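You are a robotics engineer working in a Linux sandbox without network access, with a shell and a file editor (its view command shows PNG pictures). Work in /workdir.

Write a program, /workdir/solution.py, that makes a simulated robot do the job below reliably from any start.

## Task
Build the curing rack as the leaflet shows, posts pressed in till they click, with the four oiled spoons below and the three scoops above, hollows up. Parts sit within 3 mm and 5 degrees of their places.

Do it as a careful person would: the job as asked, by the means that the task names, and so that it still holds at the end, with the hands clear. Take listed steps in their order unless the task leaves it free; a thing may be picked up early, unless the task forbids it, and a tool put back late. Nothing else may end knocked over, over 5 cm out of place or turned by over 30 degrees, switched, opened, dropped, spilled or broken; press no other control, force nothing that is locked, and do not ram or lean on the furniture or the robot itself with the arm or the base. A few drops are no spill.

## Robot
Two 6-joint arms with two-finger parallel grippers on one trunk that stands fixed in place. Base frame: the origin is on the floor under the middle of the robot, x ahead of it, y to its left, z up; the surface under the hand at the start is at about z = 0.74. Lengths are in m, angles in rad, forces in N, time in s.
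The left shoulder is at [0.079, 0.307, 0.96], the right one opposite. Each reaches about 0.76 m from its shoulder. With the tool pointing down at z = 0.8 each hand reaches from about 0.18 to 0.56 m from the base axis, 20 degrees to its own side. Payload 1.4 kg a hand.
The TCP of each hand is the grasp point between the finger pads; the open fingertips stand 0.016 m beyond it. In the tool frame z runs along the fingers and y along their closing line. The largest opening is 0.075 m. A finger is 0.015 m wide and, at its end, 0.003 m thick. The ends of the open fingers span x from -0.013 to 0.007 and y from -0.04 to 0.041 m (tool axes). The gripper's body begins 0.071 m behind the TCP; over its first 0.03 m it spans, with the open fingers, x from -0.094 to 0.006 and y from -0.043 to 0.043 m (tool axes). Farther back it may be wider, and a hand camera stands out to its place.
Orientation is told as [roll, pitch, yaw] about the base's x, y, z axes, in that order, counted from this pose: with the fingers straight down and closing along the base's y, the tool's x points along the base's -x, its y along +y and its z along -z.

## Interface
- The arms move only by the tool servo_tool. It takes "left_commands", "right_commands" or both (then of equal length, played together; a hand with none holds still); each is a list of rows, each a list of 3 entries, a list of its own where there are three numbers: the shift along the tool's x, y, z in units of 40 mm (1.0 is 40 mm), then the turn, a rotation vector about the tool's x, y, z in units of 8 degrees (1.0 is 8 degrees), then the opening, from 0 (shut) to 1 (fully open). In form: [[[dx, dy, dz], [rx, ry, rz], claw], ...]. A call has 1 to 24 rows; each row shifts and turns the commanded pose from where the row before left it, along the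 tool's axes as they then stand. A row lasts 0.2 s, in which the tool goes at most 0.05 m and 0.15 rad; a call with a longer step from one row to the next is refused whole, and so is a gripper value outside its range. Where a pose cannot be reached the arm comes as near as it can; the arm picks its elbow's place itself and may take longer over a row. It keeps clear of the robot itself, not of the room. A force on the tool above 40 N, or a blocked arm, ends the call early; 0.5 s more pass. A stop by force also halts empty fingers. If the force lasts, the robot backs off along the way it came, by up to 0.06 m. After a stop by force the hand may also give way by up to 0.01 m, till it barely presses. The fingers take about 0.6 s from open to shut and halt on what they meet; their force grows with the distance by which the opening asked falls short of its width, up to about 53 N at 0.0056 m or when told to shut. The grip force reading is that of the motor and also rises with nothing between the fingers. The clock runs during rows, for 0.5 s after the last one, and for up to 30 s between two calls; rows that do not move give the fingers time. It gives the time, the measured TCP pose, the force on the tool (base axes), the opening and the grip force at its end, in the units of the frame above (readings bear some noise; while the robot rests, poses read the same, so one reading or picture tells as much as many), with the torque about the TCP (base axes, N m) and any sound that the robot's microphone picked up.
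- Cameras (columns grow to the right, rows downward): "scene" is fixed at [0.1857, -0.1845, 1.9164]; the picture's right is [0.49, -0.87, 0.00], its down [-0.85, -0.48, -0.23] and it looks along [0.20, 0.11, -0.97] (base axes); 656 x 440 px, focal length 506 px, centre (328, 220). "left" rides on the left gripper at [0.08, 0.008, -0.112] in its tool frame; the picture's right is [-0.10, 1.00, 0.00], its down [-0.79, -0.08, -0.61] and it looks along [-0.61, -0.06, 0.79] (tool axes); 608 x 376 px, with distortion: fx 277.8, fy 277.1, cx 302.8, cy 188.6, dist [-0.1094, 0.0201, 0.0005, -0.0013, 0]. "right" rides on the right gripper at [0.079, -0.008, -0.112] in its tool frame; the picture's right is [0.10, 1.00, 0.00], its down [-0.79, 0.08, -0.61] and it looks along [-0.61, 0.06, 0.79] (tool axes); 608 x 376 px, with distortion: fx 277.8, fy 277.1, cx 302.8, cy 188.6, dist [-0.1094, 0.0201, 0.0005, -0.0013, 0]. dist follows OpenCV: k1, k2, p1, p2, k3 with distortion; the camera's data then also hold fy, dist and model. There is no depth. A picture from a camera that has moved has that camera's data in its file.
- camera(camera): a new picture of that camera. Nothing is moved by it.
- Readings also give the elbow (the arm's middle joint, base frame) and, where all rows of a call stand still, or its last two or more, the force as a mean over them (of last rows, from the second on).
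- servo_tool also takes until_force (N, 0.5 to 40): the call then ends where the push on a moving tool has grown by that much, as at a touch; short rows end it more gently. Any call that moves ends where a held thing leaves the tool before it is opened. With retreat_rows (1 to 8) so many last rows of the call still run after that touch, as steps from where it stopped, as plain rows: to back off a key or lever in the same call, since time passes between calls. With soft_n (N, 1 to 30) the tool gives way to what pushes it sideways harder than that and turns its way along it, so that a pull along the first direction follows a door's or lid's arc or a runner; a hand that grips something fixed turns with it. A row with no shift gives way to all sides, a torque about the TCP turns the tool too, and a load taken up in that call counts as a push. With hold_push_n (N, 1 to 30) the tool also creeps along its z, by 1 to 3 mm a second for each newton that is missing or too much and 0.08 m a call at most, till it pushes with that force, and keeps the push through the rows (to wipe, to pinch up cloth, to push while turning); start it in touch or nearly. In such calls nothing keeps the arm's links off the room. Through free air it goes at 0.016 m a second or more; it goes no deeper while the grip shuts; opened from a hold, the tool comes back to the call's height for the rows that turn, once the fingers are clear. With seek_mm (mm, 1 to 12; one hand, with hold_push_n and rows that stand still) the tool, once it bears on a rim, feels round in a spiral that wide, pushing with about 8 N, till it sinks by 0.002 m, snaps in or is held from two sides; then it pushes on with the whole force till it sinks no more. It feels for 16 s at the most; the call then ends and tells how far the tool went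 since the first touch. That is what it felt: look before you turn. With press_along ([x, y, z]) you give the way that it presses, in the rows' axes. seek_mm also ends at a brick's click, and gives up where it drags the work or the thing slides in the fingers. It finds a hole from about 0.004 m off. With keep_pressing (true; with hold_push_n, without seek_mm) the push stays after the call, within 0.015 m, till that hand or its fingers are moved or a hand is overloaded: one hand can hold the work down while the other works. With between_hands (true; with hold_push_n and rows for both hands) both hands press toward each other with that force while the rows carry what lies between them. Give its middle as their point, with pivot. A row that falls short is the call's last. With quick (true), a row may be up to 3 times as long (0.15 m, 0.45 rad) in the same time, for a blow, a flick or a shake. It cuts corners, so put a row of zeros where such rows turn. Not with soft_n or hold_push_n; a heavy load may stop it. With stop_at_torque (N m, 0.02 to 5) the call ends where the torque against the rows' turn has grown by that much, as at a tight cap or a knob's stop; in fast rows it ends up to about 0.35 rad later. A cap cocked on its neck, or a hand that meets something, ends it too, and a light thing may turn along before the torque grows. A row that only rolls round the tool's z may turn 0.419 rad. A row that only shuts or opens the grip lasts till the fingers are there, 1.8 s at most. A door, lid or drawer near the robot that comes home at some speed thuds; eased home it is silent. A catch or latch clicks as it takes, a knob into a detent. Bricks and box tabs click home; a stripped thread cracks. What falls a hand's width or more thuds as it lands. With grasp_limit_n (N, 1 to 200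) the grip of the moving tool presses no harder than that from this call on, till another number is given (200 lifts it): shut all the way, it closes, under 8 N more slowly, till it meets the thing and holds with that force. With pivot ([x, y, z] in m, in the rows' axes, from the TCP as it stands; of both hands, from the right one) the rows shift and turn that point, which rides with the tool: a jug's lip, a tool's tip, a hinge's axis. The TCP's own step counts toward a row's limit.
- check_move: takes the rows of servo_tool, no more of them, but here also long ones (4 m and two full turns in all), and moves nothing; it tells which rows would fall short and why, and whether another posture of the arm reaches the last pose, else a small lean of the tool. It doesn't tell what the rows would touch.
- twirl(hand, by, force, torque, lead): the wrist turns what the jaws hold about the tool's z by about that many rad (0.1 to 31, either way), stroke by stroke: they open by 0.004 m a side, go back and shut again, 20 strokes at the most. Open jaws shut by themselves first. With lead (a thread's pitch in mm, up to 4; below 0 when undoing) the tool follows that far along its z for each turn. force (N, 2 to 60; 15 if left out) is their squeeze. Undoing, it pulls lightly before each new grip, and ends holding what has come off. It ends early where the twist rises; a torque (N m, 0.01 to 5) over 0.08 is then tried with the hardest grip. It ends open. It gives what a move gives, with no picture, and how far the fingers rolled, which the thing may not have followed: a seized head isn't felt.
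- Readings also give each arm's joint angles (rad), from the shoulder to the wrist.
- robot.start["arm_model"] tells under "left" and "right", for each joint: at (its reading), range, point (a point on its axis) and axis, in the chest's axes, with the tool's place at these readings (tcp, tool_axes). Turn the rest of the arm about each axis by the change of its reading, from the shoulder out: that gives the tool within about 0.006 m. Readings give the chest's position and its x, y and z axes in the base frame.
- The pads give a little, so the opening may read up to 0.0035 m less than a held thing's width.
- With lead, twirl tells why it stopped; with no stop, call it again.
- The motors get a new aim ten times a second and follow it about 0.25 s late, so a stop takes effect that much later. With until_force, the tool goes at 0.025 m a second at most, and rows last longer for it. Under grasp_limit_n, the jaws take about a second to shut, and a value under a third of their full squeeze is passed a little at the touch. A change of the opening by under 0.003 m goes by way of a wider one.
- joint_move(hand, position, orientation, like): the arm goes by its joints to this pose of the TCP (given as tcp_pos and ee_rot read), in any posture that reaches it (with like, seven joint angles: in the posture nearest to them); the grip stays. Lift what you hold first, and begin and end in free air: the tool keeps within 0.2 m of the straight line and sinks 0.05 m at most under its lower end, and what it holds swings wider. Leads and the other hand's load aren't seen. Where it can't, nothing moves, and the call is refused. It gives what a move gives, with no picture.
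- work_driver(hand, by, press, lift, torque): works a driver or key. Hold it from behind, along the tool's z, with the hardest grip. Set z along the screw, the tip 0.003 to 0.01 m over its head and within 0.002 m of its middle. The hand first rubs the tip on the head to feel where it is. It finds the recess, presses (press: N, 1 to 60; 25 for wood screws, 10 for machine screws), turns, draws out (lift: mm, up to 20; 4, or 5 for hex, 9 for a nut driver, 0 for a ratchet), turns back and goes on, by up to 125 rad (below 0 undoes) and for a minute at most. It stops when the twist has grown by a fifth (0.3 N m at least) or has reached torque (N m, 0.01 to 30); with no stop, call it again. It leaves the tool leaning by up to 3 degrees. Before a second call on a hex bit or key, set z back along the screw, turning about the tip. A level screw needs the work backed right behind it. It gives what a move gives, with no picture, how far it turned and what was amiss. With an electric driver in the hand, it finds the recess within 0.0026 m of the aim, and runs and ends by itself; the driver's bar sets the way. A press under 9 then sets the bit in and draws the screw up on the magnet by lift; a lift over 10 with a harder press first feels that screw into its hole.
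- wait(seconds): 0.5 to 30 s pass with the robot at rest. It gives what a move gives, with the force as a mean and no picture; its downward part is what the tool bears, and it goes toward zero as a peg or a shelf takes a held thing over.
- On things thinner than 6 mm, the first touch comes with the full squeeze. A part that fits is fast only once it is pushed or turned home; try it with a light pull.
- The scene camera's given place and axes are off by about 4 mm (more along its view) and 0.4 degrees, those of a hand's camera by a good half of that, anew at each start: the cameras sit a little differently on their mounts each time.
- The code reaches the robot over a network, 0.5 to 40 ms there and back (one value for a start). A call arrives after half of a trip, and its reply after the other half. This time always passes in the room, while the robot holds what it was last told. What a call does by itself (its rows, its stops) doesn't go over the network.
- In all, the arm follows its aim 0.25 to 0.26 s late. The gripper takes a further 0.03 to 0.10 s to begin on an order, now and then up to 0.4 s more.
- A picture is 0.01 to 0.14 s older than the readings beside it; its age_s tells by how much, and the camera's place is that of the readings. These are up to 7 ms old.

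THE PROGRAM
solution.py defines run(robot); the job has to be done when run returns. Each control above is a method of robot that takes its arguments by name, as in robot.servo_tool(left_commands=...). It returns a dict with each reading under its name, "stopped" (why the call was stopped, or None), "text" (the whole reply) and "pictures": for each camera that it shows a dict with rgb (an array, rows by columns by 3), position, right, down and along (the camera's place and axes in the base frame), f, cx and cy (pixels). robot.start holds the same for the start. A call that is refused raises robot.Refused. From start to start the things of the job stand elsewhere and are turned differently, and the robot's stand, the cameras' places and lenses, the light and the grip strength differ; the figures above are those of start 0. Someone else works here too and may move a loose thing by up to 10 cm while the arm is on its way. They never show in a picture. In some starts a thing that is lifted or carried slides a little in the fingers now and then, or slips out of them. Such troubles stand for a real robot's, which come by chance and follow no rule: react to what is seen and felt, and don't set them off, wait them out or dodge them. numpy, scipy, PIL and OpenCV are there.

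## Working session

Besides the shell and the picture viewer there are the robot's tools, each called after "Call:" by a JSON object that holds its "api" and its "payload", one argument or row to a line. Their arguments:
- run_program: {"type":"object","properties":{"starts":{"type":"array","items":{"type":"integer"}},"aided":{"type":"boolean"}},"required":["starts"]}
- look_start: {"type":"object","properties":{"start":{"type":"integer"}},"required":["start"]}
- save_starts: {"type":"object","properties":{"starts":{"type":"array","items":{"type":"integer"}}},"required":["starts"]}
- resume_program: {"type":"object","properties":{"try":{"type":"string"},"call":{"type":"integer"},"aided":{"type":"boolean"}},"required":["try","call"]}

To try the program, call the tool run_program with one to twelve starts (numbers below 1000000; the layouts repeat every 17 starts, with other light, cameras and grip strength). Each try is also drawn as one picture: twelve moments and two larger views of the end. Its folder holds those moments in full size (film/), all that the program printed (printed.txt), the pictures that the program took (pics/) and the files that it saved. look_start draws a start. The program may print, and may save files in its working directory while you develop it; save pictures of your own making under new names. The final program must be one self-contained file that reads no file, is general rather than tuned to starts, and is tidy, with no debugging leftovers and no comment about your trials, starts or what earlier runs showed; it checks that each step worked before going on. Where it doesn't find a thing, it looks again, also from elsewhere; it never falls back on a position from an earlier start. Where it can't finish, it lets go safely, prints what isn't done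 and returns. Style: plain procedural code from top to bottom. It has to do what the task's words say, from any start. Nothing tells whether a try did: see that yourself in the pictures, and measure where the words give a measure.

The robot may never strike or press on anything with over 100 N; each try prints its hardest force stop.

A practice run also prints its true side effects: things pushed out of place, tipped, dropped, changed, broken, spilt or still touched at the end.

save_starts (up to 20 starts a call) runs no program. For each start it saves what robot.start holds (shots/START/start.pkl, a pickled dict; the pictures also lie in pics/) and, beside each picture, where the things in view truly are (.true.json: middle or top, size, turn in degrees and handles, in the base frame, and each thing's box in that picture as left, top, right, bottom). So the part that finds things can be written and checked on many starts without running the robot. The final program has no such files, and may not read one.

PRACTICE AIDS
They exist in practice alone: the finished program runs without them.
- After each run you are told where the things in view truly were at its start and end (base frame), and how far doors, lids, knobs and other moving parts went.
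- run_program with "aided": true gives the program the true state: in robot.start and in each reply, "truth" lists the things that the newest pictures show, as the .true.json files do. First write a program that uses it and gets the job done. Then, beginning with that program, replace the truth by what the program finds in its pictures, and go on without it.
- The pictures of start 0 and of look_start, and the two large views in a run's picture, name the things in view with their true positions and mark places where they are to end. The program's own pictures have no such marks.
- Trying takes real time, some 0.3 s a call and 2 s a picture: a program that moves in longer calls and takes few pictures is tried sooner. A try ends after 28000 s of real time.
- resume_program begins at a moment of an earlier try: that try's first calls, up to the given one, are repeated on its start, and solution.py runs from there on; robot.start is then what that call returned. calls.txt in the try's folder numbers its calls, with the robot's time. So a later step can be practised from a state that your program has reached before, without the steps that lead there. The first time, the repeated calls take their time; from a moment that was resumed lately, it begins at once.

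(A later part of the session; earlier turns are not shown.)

```bash
cd /workdir; cat src/80_handle.py
```

```text
# ---------------------------------------------------------------- handling parts

HOVER = 4.0
COMB_SWING_SIGMA = np.array([0.5, 0, 1, 0, 4 * DEG, 0])
MOST_LEAN = 2.2
END_ON_BIAS = 0.6  # a spoon or scoop lies so much farther along than the hand's camera makes it seem


def way_up(pose):
    """The steepest way in which open fingers at a tool pose draw off what lies between them."""
    return unit([0, 0, 1] - pose[2, 1] * pose[:3, 1] - abs(pose[2, 1]) * pose[:3, 2])


def rise(state, hand, least):
    """Goes up out of a contact by at least so much, and on till the hand and its load are clear."""
    tool = state["tools"][hand]
    if not tool["held"] and abs(tool["pose"][2, 1]) > 0.15:
        slide(state, hand, shift(*25 * way_up(tool["pose"])) @ tool["pose"], 8, False)
    start = tool["pose"]
    column = straight(tool, start, shift(z=130) @ start)
    heights = joint_frames(true_base(tool), column)[-1][:, 2, 3] - start[2, 3]
    clear = (heights >= least) & (margins(state, tool, column) > 9)
    height = heights[clear.argmax()] if clear.any() else min(heights[-1], least + 60)
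    slide(state, hand, shift(z=3) @ start, 8, False)
    slide(state, hand, shift(z=height) @ start, 12, False)


def grasp(state, choice):
    """Shuts a hand on a thing. Gives the poses that it may have in the tool; none if it was missed."""
    hand, thing = choice["hand"], choice["thing"]
    tool, kind, planned = state["tools"][hand], thing["kind"], world_pose(thing) @ choice["grip"]

    def over(height):
        return shift(*height * way_up(planned)) @ world_pose(thing) @ choice["grip"]

    def still_there():
        view = look(state, hand, [thing])
        if is_among(thing, state["things"]) and not thing["fast"] and belied(state, thing, view):
            forget(state, thing)
        change = twist_of(inverse(planned) @ over(0))
        return is_among(thing, state["things"]) and length(change / np.repeat([6, 12 * DEG], 3)) < 1

    top = apply(world_pose(thing), SHAPES[kind]["corners"])[:, 2].max()
    height = min(top + 30 - planned[2, 3], 60)
    if not travel(state, hand, over(height), choice["opening"]):
        state["missed"].append(planned)
        return []
    if not still_there():
        return []
    slide(state, hand, over(height - 5))
    if slide(state, hand, over(0), until_force=24) and still_there() and length(miss(tool, over(0))) < 8:
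        settle(state, hand, over(0), 1.5)
        set_claw(state, hand, 0)
        if choice["widths"][0] < tool["opening"] < choice["widths"][1]:
            found = inverse(tool["pose"]) @ world_pose(thing)
            poses = [squared(found, choice, share) for share in np.linspace(1, 0, 1 + int(choice["skew"] / 12))]
            set_pose(state, thing, tool["pose"] @ poses[0], tool, GRIP_SIGMA, tool["pose"])
            if kind in CARVED:
                loosen(state, thing, np.array([0.5, 0.5, 1.5, 6 * DEG, 2 * DEG, 2 * DEG]))
            if choice["skew"]:
                loosen(state, thing, 2.5 * GRIP_SIGMA, tool["pose"])
            tool["held"] = thing
            return poses + [pose @ shift(z=POST_LENGTH) @ turn(0, np.pi) for pose in poses if thing["tumbled"]]
        set_claw(state, hand, choice["opening"])
        allow_for_a_move(state, thing)
    state["missed"].append(planned)
    rise(state, hand, height)
    return []


def leave(state, hand, pose):
    """Goes down towards a tool pose till the load meets something and lets go of it. It then counts as lost."""
    tool = state["tools"][hand]
    slide(state, hand, pose, 8, until_force=18)
    set_claw(state, hand, tool["opening"] + 12)
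    forget(state, tool["held"])
    tool["held"] = None
    rise(state, hand, 60)


def pick(state, choice):
    """Picks a thing up and looks how it sits in the hand. Tells whether the hand holds it in a known way."""
    hand, thing = choice["hand"], choice["thing"]
    poses, place = grasp(state, choice), state["tools"][hand]["pose"]
    if poses:
        thing["fast"] = False
        rise(state, hand, 30)
    if not holds(state, hand):
        return False
    if len(poses) > 1:
        view, fits = photograph(state, hand), []
        for pose in poses:
            thing["pose"] = pose
            fits.append(measure(state, thing, view, size_sigma=0.012))
        thing["pose"] = poses[np.argmax([support_of(fit) ** 2 * evidence_of(fit) for fit in fits])]
    if belied(state, thing, look(state, hand, [thing])):
        state["missed"].append(place)
        leave(state, hand, place)
    return holds(state, hand)


def let_go(state, hand, goal):
    """Opens the hand on a thing that is down at a goal, rises and looks how it sits."""
    tool = state["tools"][hand]
    thing, pose = tool["held"], goal_pose(goal)
    sigma = np.array([1.2, 1.2, 1.2, 2 * DEG, 2 * DEG, 2 * DEG])
    if not goal["threaded"]:
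        pose = shift(*(world_pose(thing) - pose)[:2, 3]) @ pose
        sigma[[2, 4]] = 0.4, 0.5 * DEG
    elif thing["kind"] == "post":
        pose = shift(z=POST_TRAVEL * (not thing["fast"])) @ pose
        sigma *= [0.25, 0.25, 0.35, 0.6, 0.6, 0] if thing["fast"] else 1
    elif thing["fast"]:
        sigma *= [0.7, 0.7, 0.35, 0.25, 0.25, 0.25]
    else:
        pose = world_pose(thing)
    set_claw(state, hand, tool["opening"] + 10)
    tool["held"] = None
    set_pose(state, thing, pose, goal["parent"], sigma)
    if goal["parent"]:
        loosen(state, state["board"], NUDGE_SIGMA / 4)
    for post in posts_through(state, goal):
        allow_for_a_move(state, post, 0.3)
    rise(state, hand, 35)
    if goal.get("leant") or thing["doubtful"] and not goal["parent"]:
        forget(state, thing)
    look(state, hand, [thing, state["board"]])


def lean(post):
    """How far the top of a post on the board stands off the vertical through its hole, in the board's axes."""
    spots = np.array(POST_SPOTS)
    return (post["pose"] @ [0, 0, POST_LENGTH, 1])[:2] - spots[length(spots - post["pose"][:2, 3]).argmin()]


def posts_through(state, goal):
    """The posts onto which a part is threaded at a goal."""
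    if not goal["threaded"] or goal["kind"] == "post":
        return []
    holes = apply(goal["pose"], np.array(SHAPES[goal["kind"]]["holes"])[:, :3])
    return [post for post in things_of(state, "post")
            if post["parent"] is goal["parent"] and length(holes[:, :2] - post["pose"][:2, 3]).min() < 10]


def over_posts(state, goal):
    """A goal moved sideways till the part's holes are over the tops of its posts, which may lean."""
    posts = posts_through(state, goal)
    if not posts:
        return goal
    leans, middle = np.array([lean(post) for post in posts]), goal["pose"][:3, 3]
    arms = np.array([post["pose"][0, 3] - middle[0] for post in posts])
    yaw = arms @ leans[:, 1] / (arms @ arms) if len(posts) > 1 else 0
    return dict(goal, pose=shift(*leans.mean(0)) @ shift(*middle) @ turn(2, yaw) @ shift(*-middle) @ goal["pose"])


def leaning(posts):
    """Those of the posts that lean too far for a part to be threaded on."""
    return [post for post in posts if length(lean(post)) > MOST_LEAN * (1 + 0.25 * post["failures"])]


def carry_pose(tool, goal, height):
    """The tool pose that has the load so high over a goal."""
    return shift(z=height) @ goal_pose(goal) @ inverse(tool["held"]["pose"])


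def height_over(thing, goal):
    """How high a thing is over a goal; for a comb, at its higher end."""
    ends = np.array([[-122, 0, 0], [122, 0, 0]]) * (thing["kind"] in COMBS)
    return apply(world_pose(thing) - goal_pose(goal), ends)[:, 2].max()


def line_up(state, hand, goal, height):
    """Looks and corrects till the load hangs at a height over a goal. Tells whether it does."""
    tool = state["tools"][hand]
    within = {"spacer": 1.2, "spoon": 0.9}.get(goal["kind"], 0.7) if goal["parent"] else 3.0
    for attempt in range(5):
        if not holds(state, hand):
            return False
        look(state, hand, [tool["held"], state["board"]])
        pose = carry_pose(tool, over_posts(state, goal), height)
        if state["board"]["adrift"] or reach_for(tool, pose)[1] < 0.02 or length(miss(tool, pose)[:2]) > 25:
            return False
        if aligned(tool, pose, within, 1.1 + 0.3 * attempt):
            return True
        settle(state, hand, pose, within)
    return False


def feel(state, hand, goal):
    """How high the load is over a goal while it may be bearing on something, which bends the arm."""
    tool = state["tools"][hand]
    unsettle(state, tool, size=4)
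    if tool["held"]["kind"] in COMBS:
        loosen(state, tool["held"], COMB_SWING_SIGMA, tool["pose"])
    look(state, hand, [tool["held"], state["board"]])
    unsettle(state, tool)
    return height_over(tool["held"], goal)


def engage(state, hand, goal):
    """Gets a post into its hole, or a comb or spacer onto the posts. Tells whether it is in."""
    tool = state["tools"][hand]
    thing, entry = tool["held"], goal["entry"]
    stages = {"post": [(8, 2.5)], "spacer": [(11, 5)]}.get(goal["kind"], [(10, 4.5), (22, 12)])
    for attempt in range(5 if thing["kind"] == "post" else 2):
        aimed = dict(goal, pose=shift(*state["random"].normal(0, 1.2 * (attempt > 1), 2)) @ goal["pose"])
        allow_for_a_move(state, thing, 0.15)
        if not line_up(state, hand, aimed, entry + HOVER):
            return False
        aimed, snaps = over_posts(state, aimed), state["snaps"]
        for depth, enough in stages:
            lower(state, hand, carry_pose(tool, aimed, entry - depth))
            if not holds(state, hand):
                return False
            if state["snaps"] == snaps and not is_in(state, hand, aimed, enough):
                break
        else:
            return True
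        if thing["kind"] == "post":
            allow_for_a_move(state, thing, 0.3)
            touch(state, thing, world_pose(thing)[:3, 3], BOARD_TOP)
            look(state, hand)
        slide(state, hand, carry_pose(tool, aimed, max(height_over(thing, goal), entry)), 5, False)
        slide(state, hand, carry_pose(tool, aimed, entry + 12), 8, False)
        for post in posts_through(state, goal):
            allow_for_a_move(state, post, 0.5)
    return False


def is_in(state, hand, goal, depth):
    """Whether the load has gone so deep into its hole or onto its posts, and not down beside them."""
    tool = state["tools"][hand]
    height = feel(state, hand, goal)
    return -4 < height < goal["entry"] - depth and length(miss(tool, carry_pose(tool, goal, 0))[:2]) < 4.5


def press(state, hand, goal):
    """Pushes the post in the hand home with growing force, keeping it upright, till it clicks."""
    tool, snaps = state["tools"][hand], state["snaps"]
    for forces in ((7, 11, 15, 19, 23), (14, 21, 27, 33)):
        pose = carry_pose(tool, goal, POST_TRAVEL - 1)
        angles = reach_for(tool, pose)[0]
        give = levers(joint_frames(true_base(tool), angles), goal_pose(goal)[:3, 3])[:, 2] / STIFFNESS
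        for force in forces:
            pushed = drive(state, hand, [angles - force * give], 10, False)
            if not pushed or state["snaps"] > snaps or length(miss(tool, pose)[:2]) > 4.5:
                break
        if not holds(state, hand):
            break
        drive(state, hand, [reach_for(tool, carry_pose(tool, goal, 0))[0]], 10, False)
        if state["snaps"] > snaps or not is_in(state, hand, goal, 2.5):
            break


def stand_upright(state, hand, goal):
    """Turns the post in the hand about its foot, which is fast in its hole, till it stands upright."""
    post = state["tools"][hand]["held"]
    allow_for_a_move(state, post, 0.2)
    look(state, hand, [post, state["board"]])
    pinch = [0, 0, inverse(post["pose"])[2, 3], 1]
    for _ in range(4):
        off = ((world_pose(post) - goal_pose(goal)) @ pinch)[:3]
        if length(off[:2]) < 0.6 or not nudge(state, hand, [0, 0, 0], 0.8 * np.cross(off, [0, 0, 1]) / pinch[2]):
            break


def straighten(state, post):
    """Grips a post that leans in its hole, stands it upright and looks at it from two sides."""
    goal = min(job_steps(state["board"])[0], key=lambda goal: misplacement(post, goal)[0])
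    _, choice = easiest_pick(state, post)
    post["failures"] += 1
    if choice and grasp(state, choice):
        stand_upright(state, choice["hand"], goal)
        if holds(state, choice["hand"]):
            let_go(state, choice["hand"], goal)
    look_at(state, middle_of(post), 2, 200, [post])


def plug(state, hand, goal):
    """Sets the post in the hand into a hole and, if the goal says so, presses it home. Tells whether it is in."""
    tool, snaps = state["tools"][hand], state["snaps"]
    if not engage(state, hand, goal):
        return False
    slide(state, hand, carry_pose(tool, goal, POST_TRAVEL), 8, False)
    if holds(state, hand) and goal["press"] and state["snaps"] == snaps:
        press(state, hand, goal)
    if not holds(state, hand):
        return False
    if state["snaps"] == snaps:
        return is_in(state, hand, goal, 2.5)
    tool["held"]["fast"] = True
    stand_upright(state, hand, goal)
    return holds(state, hand)


def thread(state, hand, goal):
    """Slides the comb or spacer in the hand down the posts. Tells whether it is on them."""
    tool = state["tools"][hand]
    if not engage(state, hand, goal):
        return False
    for _ in range(3):
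        slide(state, hand, carry_pose(tool, goal, 0), 8, False, until_force=24)
        if not holds(state, hand):
            return False
        height = feel(state, hand, goal)
        if height < 8:
            tool["held"]["fast"] = True
            break
        slide(state, hand, carry_pose(tool, goal, height), 5, False)
    return holds(state, hand)


def lay(state, hand, goal):
    """Lowers the thing in the hand onto the table, the board or its notches. Tells whether it is down."""
    tool = state["tools"][hand]
    bedded = goal["parent"] and goal["kind"] in CARVED
    if bedded:
        goal = dict(goal, pose=goal["pose"] @ shift(-END_ON_BIAS))
    if not line_up(state, hand, goal, goal["entry"] + HOVER):
        return False
    for _ in range(3):
        if bedded:
            lower(state, hand, carry_pose(tool, goal, 3.5))
            if not line_up(state, hand, goal, 3.5):
                return False
        lower(state, hand, carry_pose(tool, goal, 0))
        if not bedded or not holds(state, hand) or length(miss(tool, carry_pose(tool, goal, 0))[:2]) < 1.2:
            break
    return holds(state, hand) and feel(state, hand, goal) < 9


def put(state, hand, goal):
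    """Sets the thing in the hand down at a goal and lets go. Tells whether it did."""
    tool = state["tools"][hand]
    thing = tool["held"]
    if not travel(state, hand, carry_pose(tool, goal, goal["entry"] + 14)) or not holds(state, hand):
        return False
    if not (lay if not goal["threaded"] else plug if thing["kind"] == "post" else thread)(state, hand, goal):
        if tool["held"] and height_over(thing, goal) < goal["entry"] + 2:
            rise(state, hand, 20)
        return False
    let_go(state, hand, goal)
    return True


def deliver(state, hand, goal):
    """Takes the thing in the hand to its goal, or to a stopover if this grip won't do."""
    tool = state["tools"][hand]
    thing, reluctance = tool["held"], 0
    for _ in range(6):
        if state["board"]["adrift"]:
            look_for(state, None)
        if not holds(state, hand):
            return
        grip, place = inverse(thing["pose"])[None], goal
        costs = put_costs(state, hand, thing, goal, grip, 4)[0]
        if costs.min() + reluctance > REGRIP_COST + 8:
            cost, _, _, spot = plan_stopover(state, thing, goal, [(hand, grip, np.zeros(1))])
            if cost + REGRIP_COST < costs.min() + reluctance:
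                place, costs = spot, put_costs(state, hand, thing, spot, grip, 4)[0]
        if costs.min() == np.inf:
            break
        costs += state["random"].uniform(0, min(reluctance, 4), len(costs))
        if put(state, hand, dict(place, pose=place["pose"] @ GRIPS[thing["kind"]]["spins"][costs.argmin()])):
            return
        posts = posts_through(state, place)
        thing["doubtful"] = thing["kind"] in COMBS
        for post in posts:
            look_at(state, middle_of(post), 2, 200, [post])
        reluctance += 40 if leaning(posts) else 12
    set_aside(state, hand)


def set_aside(state, hand):
    """Puts the load down on any free spot of the table."""
    tool = state["tools"][hand]
    for _ in range(3):
        if not holds(state, hand):
            return
        thing = tool["held"]
        cost, spot = plan_set_down(state, hand, thing, inverse(thing["pose"]), tool["opening"])
        if cost < np.inf:
            put(state, hand, spot)
    if holds(state, hand):
        leave(state, hand, shift(z=-lowest_point(thing["kind"], world_pose(thing))[2]) @ tool["pose"])
```

```bash
cd /workdir/dev; cat ov.py; ls ../runs | tail -30; for r in 85 86 88 89 93 94; do python ov.py 018_start$r; done
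```

```text
import sys,re,os
F=os.environ.get('F')
for run in sys.argv[1:]:
    out=[]
    for l in open(f'/workdir/runs/{run}/trace.txt'):
        m=re.match(r'\[(\d+) (\d+)s\] (.*)',l)
        if not m: continue
        n,t,s=m.groups(); s=s.strip(); w=s.split()
        if w[0]=='PLAN': out.append(f"| {n} "+(s if w[1]=='NONE' else ''.join(x[:3] for x in s[5:s.index('[')].split())+(':l' if ' left ' in s else ':r')+re.search(r'tilt (\d+)',s)[1]+('s'+re.search(r'skew (\d+)',s)[1]+'b'*(float(re.search(r' w (\S+)',s)[1])>45)).replace('s0','',1 if 'skew 0' in s and 'w 25.0' in s or 'skew 0' in s and float(re.search(r' w (\S+)',s)[1])<45 else 0)))
        elif w[0] in('pick','line_up','engage','lay','thread','plug') and w[1]=='False': out.append('!'+w[0])
        elif w[0]=='travel' and 'False' in s: out.append('!travel')
        elif w[0]=='straighten': out.append('STRAIGHTEN')
        elif w[0]=='put': out.append('!put' if w[1]=='False' else 'T'*('table' in s)+re.sub(r'\s+',' ',s[s.index('off')+4:]).replace('[ ','[').replace(' fast','F').replace('. ',' '))
        elif w[0]=='feel' and F: out.append('f'+w[1])
        elif w[0]=='FORGET': out.append(f'FORGET@{n}:'+w[1])
        elif w[0]=='IDENTIFY': out.append('ID'+w[1]+s[s.index('->'):].replace("'",''))
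        elif w[0]=='STOPPED': out.append(f'STOP@{n}')
        elif w[0]=='HEARD': out.append(w[1].strip("[]',")[:5])
        elif w[0] in('back_off','leave'): out.append(w[0].upper()+'@'+n)
        elif w[0]=='inspect': out.append('i')
        elif w[0]=='set_aside': out.append('ASIDE')
        elif w[0]=='SURVEY': out.append(s)
        elif w[0]=='STEP': out.append(f'({t}s)' if 'True' in s else 'FAILED')
    print('==',run,' '.join(out))
015_start57
015_start58
015_start63
015_start64
015_start66
016_start68
016_start73
016_start74
016_start75
016_start76
016_start77
016_start78
016_start79
016_start80
016_start81
016_start83
016_start84
017_start0
018_start100
018_start101
018_start85
018_start86
018_start87
018_start88
018_start89
018_start93
018_start94
018_start96
018_start98
018_start99
== 018_start85 SURVEY missing [] FORGET@39:spacer !pick ID3-> [] | 49 pos:r30 snap [0.7 0.8]F | 87 pos:r20 snap [1.1 1.3]F | 119 pos:r10 snap [0.9 1 ]F | 155 pos:r11 snap [0.3 0.4]F i (366s) | 192 spobowcom:r20 [0.2 0.3]F i (427s) STRAIGHTEN | 257 spohancom:r10 [0.2 0.3]F i (552s) | 310 spo:l45 T[1.9 0.5] | 336 spo:r10 [0.2 0.5] | 367 spo:r26 [0.2 0.2] | 395 spo:l30 [0.5 0.5] | 442 spo:l20 [0.7 0.3] i | 479 spo:r20 [0.9 0.6] i (893s) | 518 spa:r48s7 T[3.4 0.2] | 542 spa:l30 [1.4 0.3]F | 575 spa:l10 [0.8 0.2]F | 608 spa:r10 [0.9 0.4]F | 639 spa:r0 [0.9 0.1]F i (1156s) i (1171s) STRAIGHTEN | 702 scobowcom:r30 [0.3 0.4]F i (1279s) STRAIGHTEN | 762 scohancom:r10 [0.5 0.3]F i (1373s) | 799 sco:l46s1b FORGET@841:scoop T[2.2 0 ] ASIDE ID3-> [] | 854 sco:r0 T[0.8 0.7] | 875 sco:r20 [0.8 0.6] | 911 sco:l38 [1.3 1 ] | 949 sco:l30 [0.4 0.2] i (1703s)
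== 018_start86 SURVEY missing [] | 36 pos:r40 snap [0.1 0.2]F | 67 pos:r30 snap [0.7 0.8]F | 98 pos:r10 snap [0.3 0.4]F | 153 pos:r10 snap [0.2 0.2]F i (329s) | 188 spobowcom:r38 [0.2 0.3]F i (390s) | 225 spohancom:r10 [0.1 0.3]F i (457s) | 268 spo:l5 T[0.5 0.7] | 291 spo:r10 [1.5 0.3] | 318 spo:l10 [0.5 0.3] | 353 spo:l10 [0.4 0.5] | 384 spo:l10 [0.5 0.7] i (701s) | 416 spa:l0 [0.7 0.2]F | 444 spa:l0 [0.6 0.1]F | 470 spa:r10 [1.1 0.5]F | 499 spa:r0 [1.4 0.3]F i (887s) i (902s) | 536 scobowcom:r30 [0.2 0.2]F i (974s) STRAIGHTEN | 602 scohancom:r10 [0.2 0.6]F i (1082s) | 652 sco:l24s0b T[5.9 4.2] | 677 sco:r20 [2.2 0.7] i | 733 sco:r30 [0.9 0.8] | 769 sco:l37s2b T[1.1 1.8] | 794 sco:l20 [0.6 0.5] | 820 sco:l30 [0.7 0.6] i (1434s)
== 018_start88 SURVEY missing [] | 36 pos:r30 snap [0.2 0.3]F | 69 pos:r18 snap [0.7 0.8]F | 122 pos:r10 snap [0.5 0.6]F | 158 pos:r10 snap [0.4 0.5]F i (340s) | 201 spobowcom:r10 [0.1 0.3]F i (421s) | 256 spohancom:r0 [0.3 0.2]F i (484s) | 299 spo:l16 [0.4 0.4] | 337 spo:l10 [1.4 0.3] | 366 spo:l10 [0.4 0.3] | 394 spo:l10 [0.8 0.6] i (695s) | 435 spa:l10 [0.5 0.3]F | 462 spa:l12 [1.3 0.5]F | 492 spa:r0 [0.8 0.3]F | 522 spa:r0 [1.2 0.2]F i (891s) i (906s) | 565 scobowcom:r20 [0.3 0.3]F i (988s) STRAIGHTEN | 639 scohancom:r0 [1 0.3]F i (1085s) | 676 sco:l30 [0.9 0.6] | 718 sco:l30 [0.3 1 ] | 755 sco:l10 [1.2 0.3] i | 788 sco:l30 [1.7 0.7] i (1333s)
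== 018_start89 SURVEY missing [] | 36 pos:r40 snap [0.4 0.5]F | 68 pos:r20 snap [0.2 0.2]F | 101 pos:r20 snap [0.2 0.2]F | 148 pos:r14 snap [0.2 0.3]F i (341s) | 195 spobowcom:r38 [0.2 0.2]F i (419s) | 245 spohancom:r10 [0.4 0.3]F i (486s) | 286 spo:l10 T[1.1 0.4] | 314 spo:r10 [1.6 0.7] | 347 spo:l30 [0.6 0.6] | 382 spo:l20 [0.7 0.6] | 409 spo:l10 [1 0.5] i (758s) | 452 spa:l20 [0 0.]F | 481 spa:l0 [0.9 0.2]F | 509 spa:r12 [1 0.3]F | 539 spa:r0 [1 0.3]F i (960s) i (973s) | 578 scobowcom:r38 [1 0.2]F i (1036s) STRAIGHTEN | 638 scohancom:r10 [0.2 0.1]F i (1149s) | 682 sco:l10 T[1 0.3] | 707 sco:r20 [0.5 0.9] | 745 sco:l0 T[1.9 0.4] | 768 sco:r20 [1 1.3] | 802 sco:l28s1b T[6.7 10 ] | 835 sco:l20 [0.4 0.9] i (1476s)
== 018_start93 SURVEY missing [] | 36 pos:r50 snap [0.3 0.4]F | 75 pos:r30 snap [1 1.1]F | 109 pos:r17 snap [0.6 0.7]F | 148 pos:r9 snap [0.8 1 ]F i (323s) | 185 spobowcom:l30 [0.3 0.3]F i (390s) | 224 spohancom:r10 [0.4 0.4]F i (472s) | 277 spo:l1 T[0.6 0.2] | 303 spo:r10 [1.6 0.8] | 337 spo:l10 [0.8 0.5] | 376 spo:l10 [0.9 0.2] | 404 spo:l10 [0.5 0.2] i (727s) | 436 spa:l30 [0.6 0.1]F | 465 spa:l0 [1.1 0 ]F | 495 spa:r12 [0.7 0.2]F | 529 spa:r0 [1.3 0.1]F i (933s) i (946s) | 567 scobowcom:r38 [0.4 0.4]F i (1006s) STRAIGHTEN | 625 scohancom:r20 [0.7 0.2]F i (1118s) | 670 sco:l43s2b T[9.1 13 ] | 694 sco:r21 FORGET@699:scoop !pick ID3-> [] | 708 sco:r20 [0.7 0.5] | 742 sco:l26s2b !pick | 756 sco:l44s9b FORGET@759:scoop !pick ID3-> [] | 768 sco:l39s6b T[2.2 0.6] | 791 sco:l20 [1.2 0.7] | 829 sco:l31 [1 1.6] i (1517s)
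== 018_start94 SURVEY missing [] T[0.2 0.3] ASIDE | 58 pos:r30 snap [0.6 0.7]F | 108 pos:r20 snap [0.4 0.5]F | 194 pos:r10 snap [0.5 0.6]F | 230 pos:r10 snap [0.8 0.9]F i (436s) | 271 spobowcom:r10 [0.3 0.1]F i (490s) | 307 spohancom:r0 [0.4 0.2]F i (566s) | 357 spo:l7 [1.4 0.4] | 386 spo:l10 [0.6 0.2] | 413 spo:l10 [0.8 0.3] | 441 spo:l10 [1.4 0.1] i (755s) | 473 spa:l10 [0.6 0.2]F | 506 spa:r30 [1 0.4]F | 539 spa:r0 [1.6 0.4]F | 580 spa:r30 [1.1 0.5]F i (973s) i (988s) STRAIGHTEN | 638 scobowcom:r20 [0.3 0.3]F i (1088s) STRAIGHTEN | 696 scohancom:r1 [2 0.3]F i (1185s) | 738 sco:l26 [1 1.2] | 769 sco:l26 [0.3 1.2] | 805 sco:l16 [0.6 0.9] i (1351s)
```

```bash
cd /workdir; cat src/55_plan.py
```

```text
# ---------------------------------------------------------------- planning
#
# Arms and what they carry are covered with balls (x, y, z, radius), other things with boxes.

def finger_balls():
    levels = np.array(FINGER)[::-1]
    balls = []
    for z in (14.1, 9, 4, -2, -9, -17, -26, -36, -47, -58):
        front, back, inner, outer = [np.interp(z, levels[:, 0], column) for column in levels[:, 1:].T]
        radius = (outer - inner) / 2
        count = int((back - front - 2 * radius) / max(7, 1.4 * radius)) + 2
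        balls += [(x, inner + radius, z, radius) for x in np.linspace(front + radius, back - radius, count)]
    return np.array(balls)


def thing_balls(kind):
    shape = SHAPES[kind]
    cells = np.unique((shape["points"] // 9).astype(int), axis=0, return_index=True)[1]
    return np.c_[shape["points"][cells], np.ones(len(cells))]


FINGER_BALLS = finger_balls()
BODY_BALLS = np.array([(x, y, z, 15) for x in (-82, -57, -31, -6) for y in (-31, -10, 10, 31) for z in (-74, -92)]
                      + [(-44, 0, -115, 35), (-44, 0, -145, 37), (-44, 0, -170, 42), (85, 0, -119, 25),
                         (60, 0, -128, 16), (35, 0, -132, 16), (10, 0, -132, 16)], float)
FOREARM_BALLS = np.array([(-60, 0, z, 42) for z in (65, 125, 185, 245)], float)
GUARD_BALLS = np.array([(-84, 48, -66, 31), (-84, -48, -66, 31), (-5, 52, -57, 28), (-5, -52, -57, 28),
                        (0, 40, 10, 23), (0, -40, 10, 23), (85, 0, -127, 34), (-44, 0, -179, 56)], float)
TRUNK_BOXES = np.array([((-300, -427, -300), (152, 427, 117)), ((-300, -345, 0), (105, 345, 260))], float)
LOAD_BALLS = {kind: thing_balls(kind) for kind in STOCK}
AMPLE = 30.0
REGRIP_COST = 12
NECK_WIDTHS = {"spoon": 20, "scoop": 23}  # the fingers meet the shoulders of the bowl
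STEADY_ELBOW = 1.0


def room(state, points, radii, ignore):
    """How far balls keep from things and obstacles, and how far they keep above table and board.

    The hands come from above, so what overhangs also bars the space beneath it.
    """
    flat, radii = points.reshape(-1, 3), np.broadcast_to(radii, points.shape[:-1]).ravel()
    field = state["field"]
    cells = np.clip(((flat - np.r_[MAP_CORNER, 0]) / FIELD_CELL + 0.5).astype(int), 0, np.array(field.shape) - 1)
    gap, floor = field[tuple(cells.T)] - radii, flat[:, 2] - radii
    columns, reach = np.ascontiguousarray(flat.T), radii + AMPLE
    for thing in state["things"]:
        if any(thing is other or thing["parent"] is other for other in ignore):
            continue
        pose, boxes = world_pose(thing), SHAPES[thing["kind"]]["boxes"]
        corners = apply(pose, block(boxes[:, 0].min(0), boxes[:, 1].max(0)))
        near = np.flatnonzero(columns[2] - reach < corners[:, 2].max())
        for axis in (1, 0):
            values = columns[axis, near]
            near = near[(values + reach[near] > corners[:, axis].min()) & (values - reach[near] < corners[:, axis].max())]
        if thing["kind"] == "board":
            over = depth_in("board", pose, flat[near] * [1, 1, 0] + [0, 0, 9]) < radii[near] + 3
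            floor[near] -= BOARD_TOP * over
        elif len(near):
            raised = np.maximum(flat[near], [-np.inf, -np.inf, 0 if in_hand(thing) else corners[:, 2].min()])
            gap[near] = np.minimum(gap[near], depth_in(thing["kind"], pose, raised) - radii[near])
    return np.minimum(gap, AMPLE).reshape(points.shape[:-1]).min(-1), floor.reshape(points.shape[:-1]).min(-1)


def room_from_trunk(tool, angles):
    """How far a hand is from where the robot stops it to keep it clear of its own trunk."""
    poses = joint_frames(tool["base"], angles - tool["errors"][:6])[-1]
    return (box_distance(TRUNK_BOXES, apply(poses, GUARD_BALLS[:, :3])) - GUARD_BALLS[:, 3]).min(-1) - 6


def clearance(state, tool, angles, opening, ignore=(), load=None):
    """The room that an arm has in each of the postures (true angles), with its load if one is given."""
    frames = joint_frames(true_base(tool), angles)
    groups = [(frames[6] @ shift(y=side * opening / 2), FINGER_BALLS * [1, side, 1, 1]) for side in (1, -1)]
    groups += [(frames[6], BODY_BALLS), (frames[2], FOREARM_BALLS)]
    if load is not None:
        groups.append((frames[6] @ load["pose"], LOAD_BALLS[load["kind"]]))
    points = np.concatenate([apply(frame, balls[:, :3]) for frame, balls in groups], -2)
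    gap, floor = room(state, points, np.concatenate([balls[:, 3] for _, balls in groups]), (tool,) + tuple(ignore))
    return np.minimum(gap, room_from_trunk(tool, angles)), floor


def reach_for(tool, poses):
    """True joint angles for tool poses, and their slack; the elbow's counts less as the arm straightens."""
    angles, slack = joint_angles(true_base(tool), poses)
    readings = angles - tool["errors"][:6]
    inside = np.minimum((readings - JOINT_LOW) * [1, 1, 0.4, 1, 1, 1], JOINT_HIGH - readings).min(-1)
    return angles, np.where(slack < -0.03, slack, inside)


def strain(tool, poses, rise):
    """The cost of standing at tool poses and of rising from there; infinite where out of reach."""
    angles, slack = reach_for(tool, poses)
    slack = np.minimum(slack, reach_for(tool, shift(z=rise) @ poses)[1] + 0.02)
    cost = 60 * np.maximum(0.25 - slack, 0) ** 2 + 4 * (1 + poses[..., 2, 2]) + 0.1 * angles[..., 5] ** 2
    for place in tool["barred"]:
        cost = cost + 40 * (length(poses[..., :3, 3] - place) < 50)
    return angles, np.where(slack > 0.05, cost, np.inf)


def rate(state, tool, poses, rise, opening, ignore=(), sunk=0.0):
    """The cost of tool poses with their strain and the room that they leave once the other arm is parked."""
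    angles, cost = strain(tool, poses, rise)
    ignore += (state["tools"][OTHER[tool["hand"]]],)
    flat, opening = cost.reshape(-1), np.broadcast_to(opening, cost.shape).ravel()
    usable = np.flatnonzero(flat < np.inf)
    for i in range(0, len(usable), 400):
        chunk = usable[i:i + 400]
        gap, floor = clearance(state, tool, angles.reshape(-1, 6)[chunk], opening[chunk], ignore)
        flat[chunk] += np.where((gap > 1.2) & (floor > 0.3 - sunk), 0.2 * np.maximum(7 - gap, 0) ** 2, np.inf)
    return flat.reshape(cost.shape)


def closing_width(kind, poses, nearest, margin=0.0):
    """The opening at which the fingers meet a thing, of their length from tool z = nearest on."""
    levels = np.array(FINGER)[::-1]
    x, y, z = np.moveaxis(apply(inverse(poses), SHAPES[kind]["points"][::1 + 4 * (margin > 0)]), -1, 0)
    front, back, inner = [np.interp(z, levels[:, 0], column) for column in levels[:, 1:4].T]
    between = (x > front - margin) & (x < back + margin) & (z > nearest) & (z < levels[-1, 0] + margin)
    return 2 * (abs(y) - inner).max(-1, where=between, initial=0)


def grip_table(kind):
    """The ways to hold a kind of thing: tool poses in its axes, with costs, widths and symmetries."""
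    tilts, yaws, spins = (-25, -12, 0, 10, 20, 30, 38, 45), (0,), (0, 180)
    if kind == "post":
        tilts, spins = (-10, 0, 10, 20, 30, 40, 50, 65, 80, 95), range(0, 360, 15)
        pinches = [(0, z, None, cost) for z, cost in ((45, 2), (62, 0.5), (76, 0), (88, 0.5))]
    elif kind == "spacer":
        pinches, spins = [(0, 14, 3, 0), (0, 18, 10, 1.5)], range(0, 360, 15)
    elif kind in COMBS:
        pinches = [(x, 9, 2, (x / 35) ** 2) for x in range(-100, 101, 20)]
    else:
        places, middle = {"spoon": ((-72, -56, -40, -25, -12, -1, 5, 11), 5), "scoop": ((-45, -35, -26, -18, -11), -10)}[kind]
        pinches = [(x, 6, tip, cost + ((x - middle) / 28) ** 2) for x in places for tip, cost in ((-3, 0), (1.3, 1))]
        yaws, spins = (0, 180), (0,)
    grips = []
    for x, z, tip, cost in pinches:
        for yaw, tilt in zip(*grid(yaws, tilts)):
            depth = 10 if tip is None else (z - tip - 5 * abs(np.sin(tilt * DEG))) / np.cos(tilt * DEG)
            pose = aim(x, 0, z, yaw, tilt) @ shift(-1, 0, depth - FINGER[0][0])
            width = closing_width(kind, pose, 3)
            if closing_width(kind, pose, -60) < width + 1.5:
                grips.append((pose, shift(x, 0, z), cost, max(width, NECK_WIDTHS.get(kind, 0))))
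    poses, centres, costs, widths = map(np.array, zip(*grips))
    return dict(poses=poses, centres=centres, costs=costs, widths=widths, spins=turn(2, np.array(spins) * DEG))


def pinch_table(kind):
    """The places at which a thing can be pinched: middle, the axes across which it is held, width and cost."""
    sideways, upways, round_about = (0, 1, 0), (0, 0, 1), (1, 1, 0)
    if kind == "post":
        pinches = [((0, 0, z), round_about, 12, 0) for z in (45, 62, 76)]
    elif kind == "spacer":
        pinches = [((0, 0, 13), round_about, 24, 0), ((0, 0, 13), upways, 26, 6)]
    elif kind in COMBS:
        pinches = [((x, 0, 10), axes, 22, (x / 35) ** 2) for x in range(-100, 101, 25) for axes in (sideways, upways)]
    else:
        handle, bowl = {
            "spoon": (((-70, 5), (-45, 5), (-20, 5), (5, 6)), [((57, 0, 7), sideways, 41, 5)]),
            "scoop": (((-45, 6), (-33, 6), (-22, 7), (-13, 8.5)),
                      [((30, 0, 12), round_about, 54, 3), ((30, 0, 17), round_about, 54, 9)])}[kind]
        pinches = [((x, 0, z), axes, 18, cost + ((x + 5) / 35) ** 2)
                   for x, z in handle for axes, cost in ((sideways, 0), (upways, 2))] + bowl
    return [np.array(column, float) for column in zip(*pinches)]


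PARTS = ("post", "spacer") + CARVED + COMBS
GRIPS = {kind: grip_table(kind) for kind in PARTS}
PINCHES = {kind: pinch_table(kind) for kind in PARTS}


def squared(pose, choice, share=1.0):
    """The pose in the tool that a thing takes as the fingers shut on it and turn it square, or by a share of that."""
    across = pose[:3, :3] @ unit(pose[1, :3] * choice["axes"])
    axis = np.cross(across, [0, 1, 0])
    point = apply(pose, choice["pinch"][None])[0]
    turned = motion(np.r_[0, 0, 0, share * unit(axis) * np.arcsin(min(length(axis), 1))])
    return shift(point[0], 0, point[2]) @ turned @ shift(*-point) @ pose


def setbacks(state, poses):
    """The cost of tool poses like those with which a thing was missed before."""
    return 6 * sum((length(poses[..., :3, 3] - missed[:3, 3]) < 14)
                   & ((poses[..., :3, :3] * missed[:3, :3]).sum((-1, -2)) > 2.88) for missed in state["missed"])


def pick_choices(state, hand, thing):
    """For each way to hold a thing: the cost of picking it up, and how it is done."""
    kind, pose = thing["kind"], world_pose(thing)
    grips, tool = GRIPS[kind], state["tools"][hand]
    poses = pose @ grips["spins"] @ grips["poses"][:, None]
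    best, picks = np.full(len(poses), np.inf), [None] * len(poses)
    for spare, extra in ((8, 0), (5, 2)):
        opening = grips["widths"].max() + 2 * spare
        costs = rate(state, tool, poses, 60, opening) + (grips["costs"] + extra)[:, None] + setbacks(state, poses)
        for i in np.flatnonzero(costs.min(1) < best):
            best[i] = costs[i].min()
            picks[i] = dict(hand=hand, thing=thing, grip=inverse(pose) @ poses[i, costs[i].argmin()], skew=0,
                            pinch=grips["centres"][i, :3, 3], axes=(kind in ("post", "spacer"), 1, 0),
                            opening=opening, widths=(0.6 * grips["widths"][i], grips["widths"][i] + 6))
    return best + state["random"].uniform(0, 2 * thing["failures"], len(best)), picks


def awkward_picks(state, hand, thing):
    """The best ways to get hold of a thing that lies badly: the fingers come at any angle and turn it as they shut."""
    kind, pose, tool, random = thing["kind"], world_pose(thing), state["tools"][hand], state["random"]
    x, y, _ = middle_of(thing) - tool["base"][:3, 3]
    picks = []
    for attempt in range(10):
        points, axes, widths, costs = [column[:, None].repeat(2000, 1).reshape((-1,) + column.shape[1:])
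                                       for column in PINCHES[kind]]
        pitch, lean, roll, bite = random.uniform([-15, -50, -115, 4], [58, 50, 115, 10], (len(costs), 4)).T
        poses = aim(*apply(pose, points).T, np.arctan2(y, x) / DEG, pitch) @ turn(0, lean * DEG) @ turn(2, roll * DEG)
        poses = poses @ shift(-1, 0, bite - FINGER[0][0])
        skews = np.arccos(np.minimum(length(poses[:, :3, 1] @ pose[:3, :3] * axes), 1)) / DEG
        shallow = 10 - bite + widths / 3 * np.sin(skews * DEG)
        costs = np.where(skews < 45, 2 + costs + (skews / 16) ** 2 + (shallow / 3) ** 2, np.inf) + setbacks(state, poses)
        guess = costs + strain(tool, poses, 60)[1] + random.uniform(0, 3 * attempt, len(costs))
        best = np.argsort(guess)[:min(np.isfinite(guess).sum(), 500)]
        if not len(best):
            continue
        grips = inverse(pose) @ poses[best]
        spans = np.maximum(closing_width(kind, grips, -60, 2), NECK_WIDTHS.get(kind, 0))
        total = costs[best] + rate(state, tool, poses[best], 60, spans + 12, (thing,))
        total += np.maximum(spans - widths[best] - 5, 0) / 2
        body = depth_in(kind, pose, apply(poses[best], BODY_BALLS[:, :3])) - BODY_BALLS[:, 3]
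        for k in np.flatnonzero((total < np.inf) & (spans < 63) & (body.min(1) > 3)):
            picks.append(dict(hand=hand, thing=thing, grip=grips[k], skew=skews[best[k]], pinch=points[best[k]],
                              axes=axes[best[k]], opening=spans[k] + 12, cost=total[k],
                              widths=(0.4 * widths[best[k]], spans[k] + 5)))
        if len(picks) > 200:
            break
    return sorted(picks, key=lambda choice: choice["cost"])[:60]


def put_poses(kind, goal, grips):
    """The tool poses, for each grip and each symmetry, that leave a thing at goal."""
    return goal[..., None, None, :, :] @ GRIPS[kind]["spins"] @ grips[:, None]


def put_costs(state, hand, thing, goal, grips, sunk=0.0, width=None):
    """For each grip and symmetry the cost of putting a thing at a goal."""
    kind, tool = thing["kind"], state["tools"][hand]
    poses = put_poses(kind, goal_pose(goal), grips)
    if width is None:
        width = tool["opening"] if tool["held"] is thing and len(grips) == 1 else GRIPS[kind]["widths"].max()
    costs = rate(state, tool, poses, goal["entry"] + 15, width + 7, (thing,), sunk)
    angles = reach_for(tool, poses)[0]
    if goal["parent"]:
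        costs = costs + 60 * np.maximum(STEADY_ELBOW - angles[..., 2], 0) ** 2
    if goal.get("press"):
        frames = joint_frames(true_base(tool), angles)
        for joint in (3, 4):
            arm = goal_pose(goal)[:3, 3] - frames[joint][..., :3, 3]
            costs = costs + (np.cross(frames[joint][..., :3, JOINT_AXES[joint]], arm)[..., 2] / 50) ** 2
    return costs


def goal_pose(goal):
    return goal["pose"] if goal["parent"] is None else world_pose(goal["parent"]) @ goal["pose"]


def with_rack(state, count=None):
    """The state as it will be once the first so many steps of the leaflet are done."""
    return dict(state, things=state["things"] + sum(job_steps(state["board"])[:count], []))


def table_spots(state, thing):
    """Goals on the table at which a thing has room around it, also once the rack stands. A post lies there."""
    kind = thing["kind"]
    turns = [0] if kind == "spacer" else range(0, 180, 15) if kind in COMBS else range(0, 360, 30)
    x, y, yaw = grid(np.arange(230, 560, 25), np.arange(-400, 401, 30), turns)
    level = resting(kind, turn(1, 90 * DEG * (kind == "post")))
    poses = shift(x, y) @ turn(2, yaw * DEG) @ level
    points = apply(poses, block(SHAPES[kind]["low"], SHAPES[kind]["high"]))
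    cells = np.clip(((points[..., :2] - MAP_CORNER) / FIELD_CELL[0]).astype(int), 0, np.array(state["table"].shape) - 1)
    poses = poses[(state["table"][cells[..., 0], cells[..., 1]] > 15).all(1)]
    for stride in (8, 1):
        balls = LOAD_BALLS[kind][::stride, :3]
        gap, floor = room(with_rack(state), apply(poses, balls), 14.0, (thing,) + tuple(state["tools"].values()))
        poses = poses[(gap > 0) & (floor > apply(level, balls)[:, 2].min() - 14.5)]
    return [dict(kind=kind, parent=None, pose=pose, entry=0, threaded=False) for pose in poses]


def free_spots(state, thing, goal):
    """Goals at which a thing can be left for a while: a post also in a hole, a comb also between the posts."""
    kind, board = thing["kind"], state["board"]
    if kind == "post" and not thing["tumbled"]:
        spots = [dict(goal, pose=shift(u, v, POST_SEAT), press=False) for u, v in POST_SPOTS]
        return [spot for spot in spots if occupant(state, spot, 15) is None]
    spots = table_spots(state, thing)
    if kind in COMBS and not thing["doubtful"] and not any(t["parent"] is board for t in things_of(state, "spoon")):
        spots += [dict(goal, pose=shift(u, 0, BOARD_TOP), entry=25, threaded=False) for u in (-50, 0, 50)]
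    return spots


def plan_set_down(state, hand, thing, grip, width, count=12000):
    """The cost of the best spot on the table for a thing held in a grip, and that spot.

    If the grip doesn't let it down level, it is leant so that it tips the right way up when it is let go.
    """
    kind, random = thing["kind"], state["random"]
    spots = np.array([spot["pose"] for spot in table_spots(state, thing)] or [shift(z=-1000)])
    level = spots[random.integers(len(spots), size=count)]
    roll = random.choice([0, 0, 0, 15, -15, 30, -30, 45, -45, 60, -60], count)
    pitch = random.choice([0, 0, 0, 0, 20, -20, 45, -45], count)
    poses = level @ turn(1, pitch * DEG) @ turn(0, roll * DEG) @ random.choice(GRIPS[kind]["spins"], count)
    corners, middle = SHAPES[kind]["corners"][::3], np.r_[(SHAPES[kind]["low"] + SHAPES[kind]["high"]) / 2, 1]
    lift = random.choice([0, 0, 0, 6, 14], count)
    poses = shift(z=lift - apply(poses, corners)[..., 2].min(1)) @ poses
    fall = ((poses - level) @ middle)[:, 2]
    costs = rate(with_rack(state), state["tools"][hand], poses @ grip, 50, width + 10, (thing,), 2)
    costs += (roll / 15) ** 2 + fall / 3
    best = costs.argmin()
    return costs[best], dict(kind=kind, parent=None, pose=poses[best], entry=0, threaded=False,
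                             leant=bool(roll[best] or pitch[best] or lift[best]))


def occupant(state, goal, within):
    """The thing of a goal's kind that stands about there, if any."""
    for thing in things_of(state, goal["kind"]):
        if length(world_pose(thing)[:3, 3] - goal_pose(goal)[:3, 3]) < within and not in_hand(thing):
            return thing
    return None


def plan_stopover(state, thing, goal, ways):
    """The best place to put a thing down so that a new grip reaches its goal.

    Ways are (hand, grips, their costs) for the first leg. Gives (cost, way, grip's index, spot).
    """
    kind, grips = thing["kind"], GRIPS[thing["kind"]]
    last = {hand: put_costs(state, hand, thing, goal, grips["poses"]).min(1) + grips["costs"] for hand in SIDE}
    spots = free_spots(state, thing, goal)
    spots = [spots[i] for i in state["random"].permutation(len(spots))[:500]]

    def shortlist(grip_poses, costs, count):
        chosen = np.argsort(costs)[:count]
        chosen = chosen[costs[chosen] < np.inf]
        return grip_poses[chosen], costs[chosen], chosen

    def rough(hand, grip_poses, costs):
        grip_poses, costs, _ = shortlist(grip_poses, costs, 60 // len(grips["spins"]) + 2)
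        poses = put_poses(kind, np.array([goal_pose(spot) for spot in spots]), grip_poses)
        return (strain(state["tools"][hand], poses, 40)[1] + costs[:, None]).min((1, 2), initial=np.inf)

    def fine(hand, spot, grip_poses, costs, sunk):
        grip_poses, costs, chosen = shortlist(grip_poses, costs, 60)
        if not len(chosen):
            return np.inf, None
        costs = costs + put_costs(state, hand, thing, spot, grip_poses, sunk).min(1)
        return costs.min(), chosen[costs.argmin()]

    if not spots:
        return np.inf, None, None, None
    if kind in CARVED:
        tips = apply(grips["poses"], FINGER_BALLS[:3, :3])[..., 2].min(1)
        last = {hand: np.where(tips > 1, costs, np.inf) for hand, costs in last.items()}
        ways = [(hand, poses, np.where((len(poses) == 1) | (apply(poses, FINGER_BALLS[:3, :3])[..., 2].min(1) > 1),
                                       costs, np.inf)) for hand, poses, costs in ways]
    guess = np.min([rough(*way) for way in ways], 0) + np.min([rough(h, grips["poses"], last[h]) for h in SIDE], 0)
    best = (np.inf, None, None, None)
    for count, i in enumerate(np.argsort(guess)[:40]):
        if guess[i] >= best[0] or count > 10 and best[0] < np.inf:
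            break
        onward = min(fine(hand, dict(spots[i], entry=50), grips["poses"], last[hand], 0)[0] for hand in SIDE)
        for way in ways * int(onward < best[0]):
            cost, index = fine(way[0], spots[i], way[1], way[2], 4 * (len(way[1]) == 1))
            if cost + onward < best[0]:
                best = (cost + onward, way, index, spots[i])
    return best


def plan_awkward(state, thing, goal):
    """The best awkward pick of a thing, with the cost of getting it on to its goal; None if there is none."""
    picks = []
    for hand in SIDE:
        found = awkward_picks(state, hand, thing)
        if found:
            grips = np.array([inverse(squared(inverse(choice["grip"]), choice)) for choice in found])
            widths = closing_width(thing["kind"], grips, -60, 0.1)[:, None]
            onward = np.minimum(put_costs(state, hand, thing, goal, grips, width=widths).min(1), REGRIP_COST + 6)
            picks += [dict(choice, cost=choice["cost"] + cost) for choice, cost in zip(found, onward)]
    return min(picks, key=lambda choice: choice["cost"], default=None)


def plan_fetch(state, things, goals):
    """Chooses a thing for the first goal, with an eye on the later ones, and how to pick it up."""
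    grips = GRIPS[goals[0]["kind"]]["poses"]
    puts = [{hand: put_costs(state, hand, things[0], goal, grips).min(1) for hand in SIDE} for goal in goals]
    choices = [{hand: pick_choices(state, hand, thing) for hand in SIDE} for thing in things]
    easiest = [min(picks[hand][0].min() for hand in SIDE) for picks in choices]
    direct = np.array([[min(min((picks[hand][0] + put[hand]).min() for hand in SIDE), least + 25, 100)
                        for picks, least in zip(choices, easiest)] for put in puts])
    rows, columns = linear_sum_assignment(direct)
    for j in sorted(range(len(things)), key=lambda j: (j not in columns[rows == 0], direct[0, j])):
        picks = choices[j]
        cost, hand = min(((picks[hand][0] + puts[0][hand]).min(), hand) for hand in SIDE)
        choice = picks[hand][1][(picks[hand][0] + puts[0][hand]).argmin()]
        if cost > REGRIP_COST + 4 and easiest[j] < np.inf:
            detour, way, index, _ = plan_stopover(state, things[j], goals[0], [(h, grips, picks[h][0]) for h in SIDE])
            if detour + REGRIP_COST < cost:
                cost, choice = detour + REGRIP_COST, picks[way[0]][1][index]
        awkward = plan_awkward(state, things[j], goals[0]) if easiest[j] > 6 or cost == np.inf else None
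        if awkward and awkward["cost"] < cost:
            return awkward
        if cost < np.inf:
            return dict(choice, cost=cost)
    return None


def easiest_pick(state, thing):
    """The cost of the easiest way to pick a thing up, and that way; None if there is none."""
    ways = [way for hand in SIDE for way in zip(*pick_choices(state, hand, thing))]
    if min(cost for cost, _ in ways) > 10:
        ways += [(choice["cost"], choice) for hand in SIDE for choice in awkward_picks(state, hand, thing)]
    return min(ways, key=lambda way: way[0])


def job_steps(board):
    """The leaflet's steps as lists of goals. Entry is the height over its place at which a part engages."""
    def goals(kind, poses, entry):
        return [dict(kind=kind, parent=board, pose=pose, entry=entry, press=kind == "post",
                     threaded=kind not in CARVED)
                for pose in poses]

    post_top, lengthwise = POST_SEAT + POST_LENGTH, turn(2, 90 * DEG)
    spots = sorted(POST_SPOTS, key=lambda spot: spot[0])
    return [goals("post", [shift(u, v, POST_SEAT) for u, v in spots], BOARD_TOP - POST_SEAT),
            goals("spoon bowl comb", [shift(0, 39, 18)], post_top - 18),
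            goals("spoon handle comb", [shift(0, -39, 18)], post_top - 18),
            goals("spoon", [shift(u, -17.5, 32) @ lengthwise for u in SPOON_SPOTS[::-1]], 9),
            goals("spacer", [shift(u, v, 40) for u, v in spots], post_top - 40),
            goals("scoop bowl comb", [shift(0, 39, 66)], post_top - 66),
            goals("scoop handle comb", [shift(0, -39, 66)], post_top - 66),
            goals("scoop", [shift(u, 9.5, 80) @ lengthwise for u in SCOOP_SPOTS[::-1]], 9)]
```

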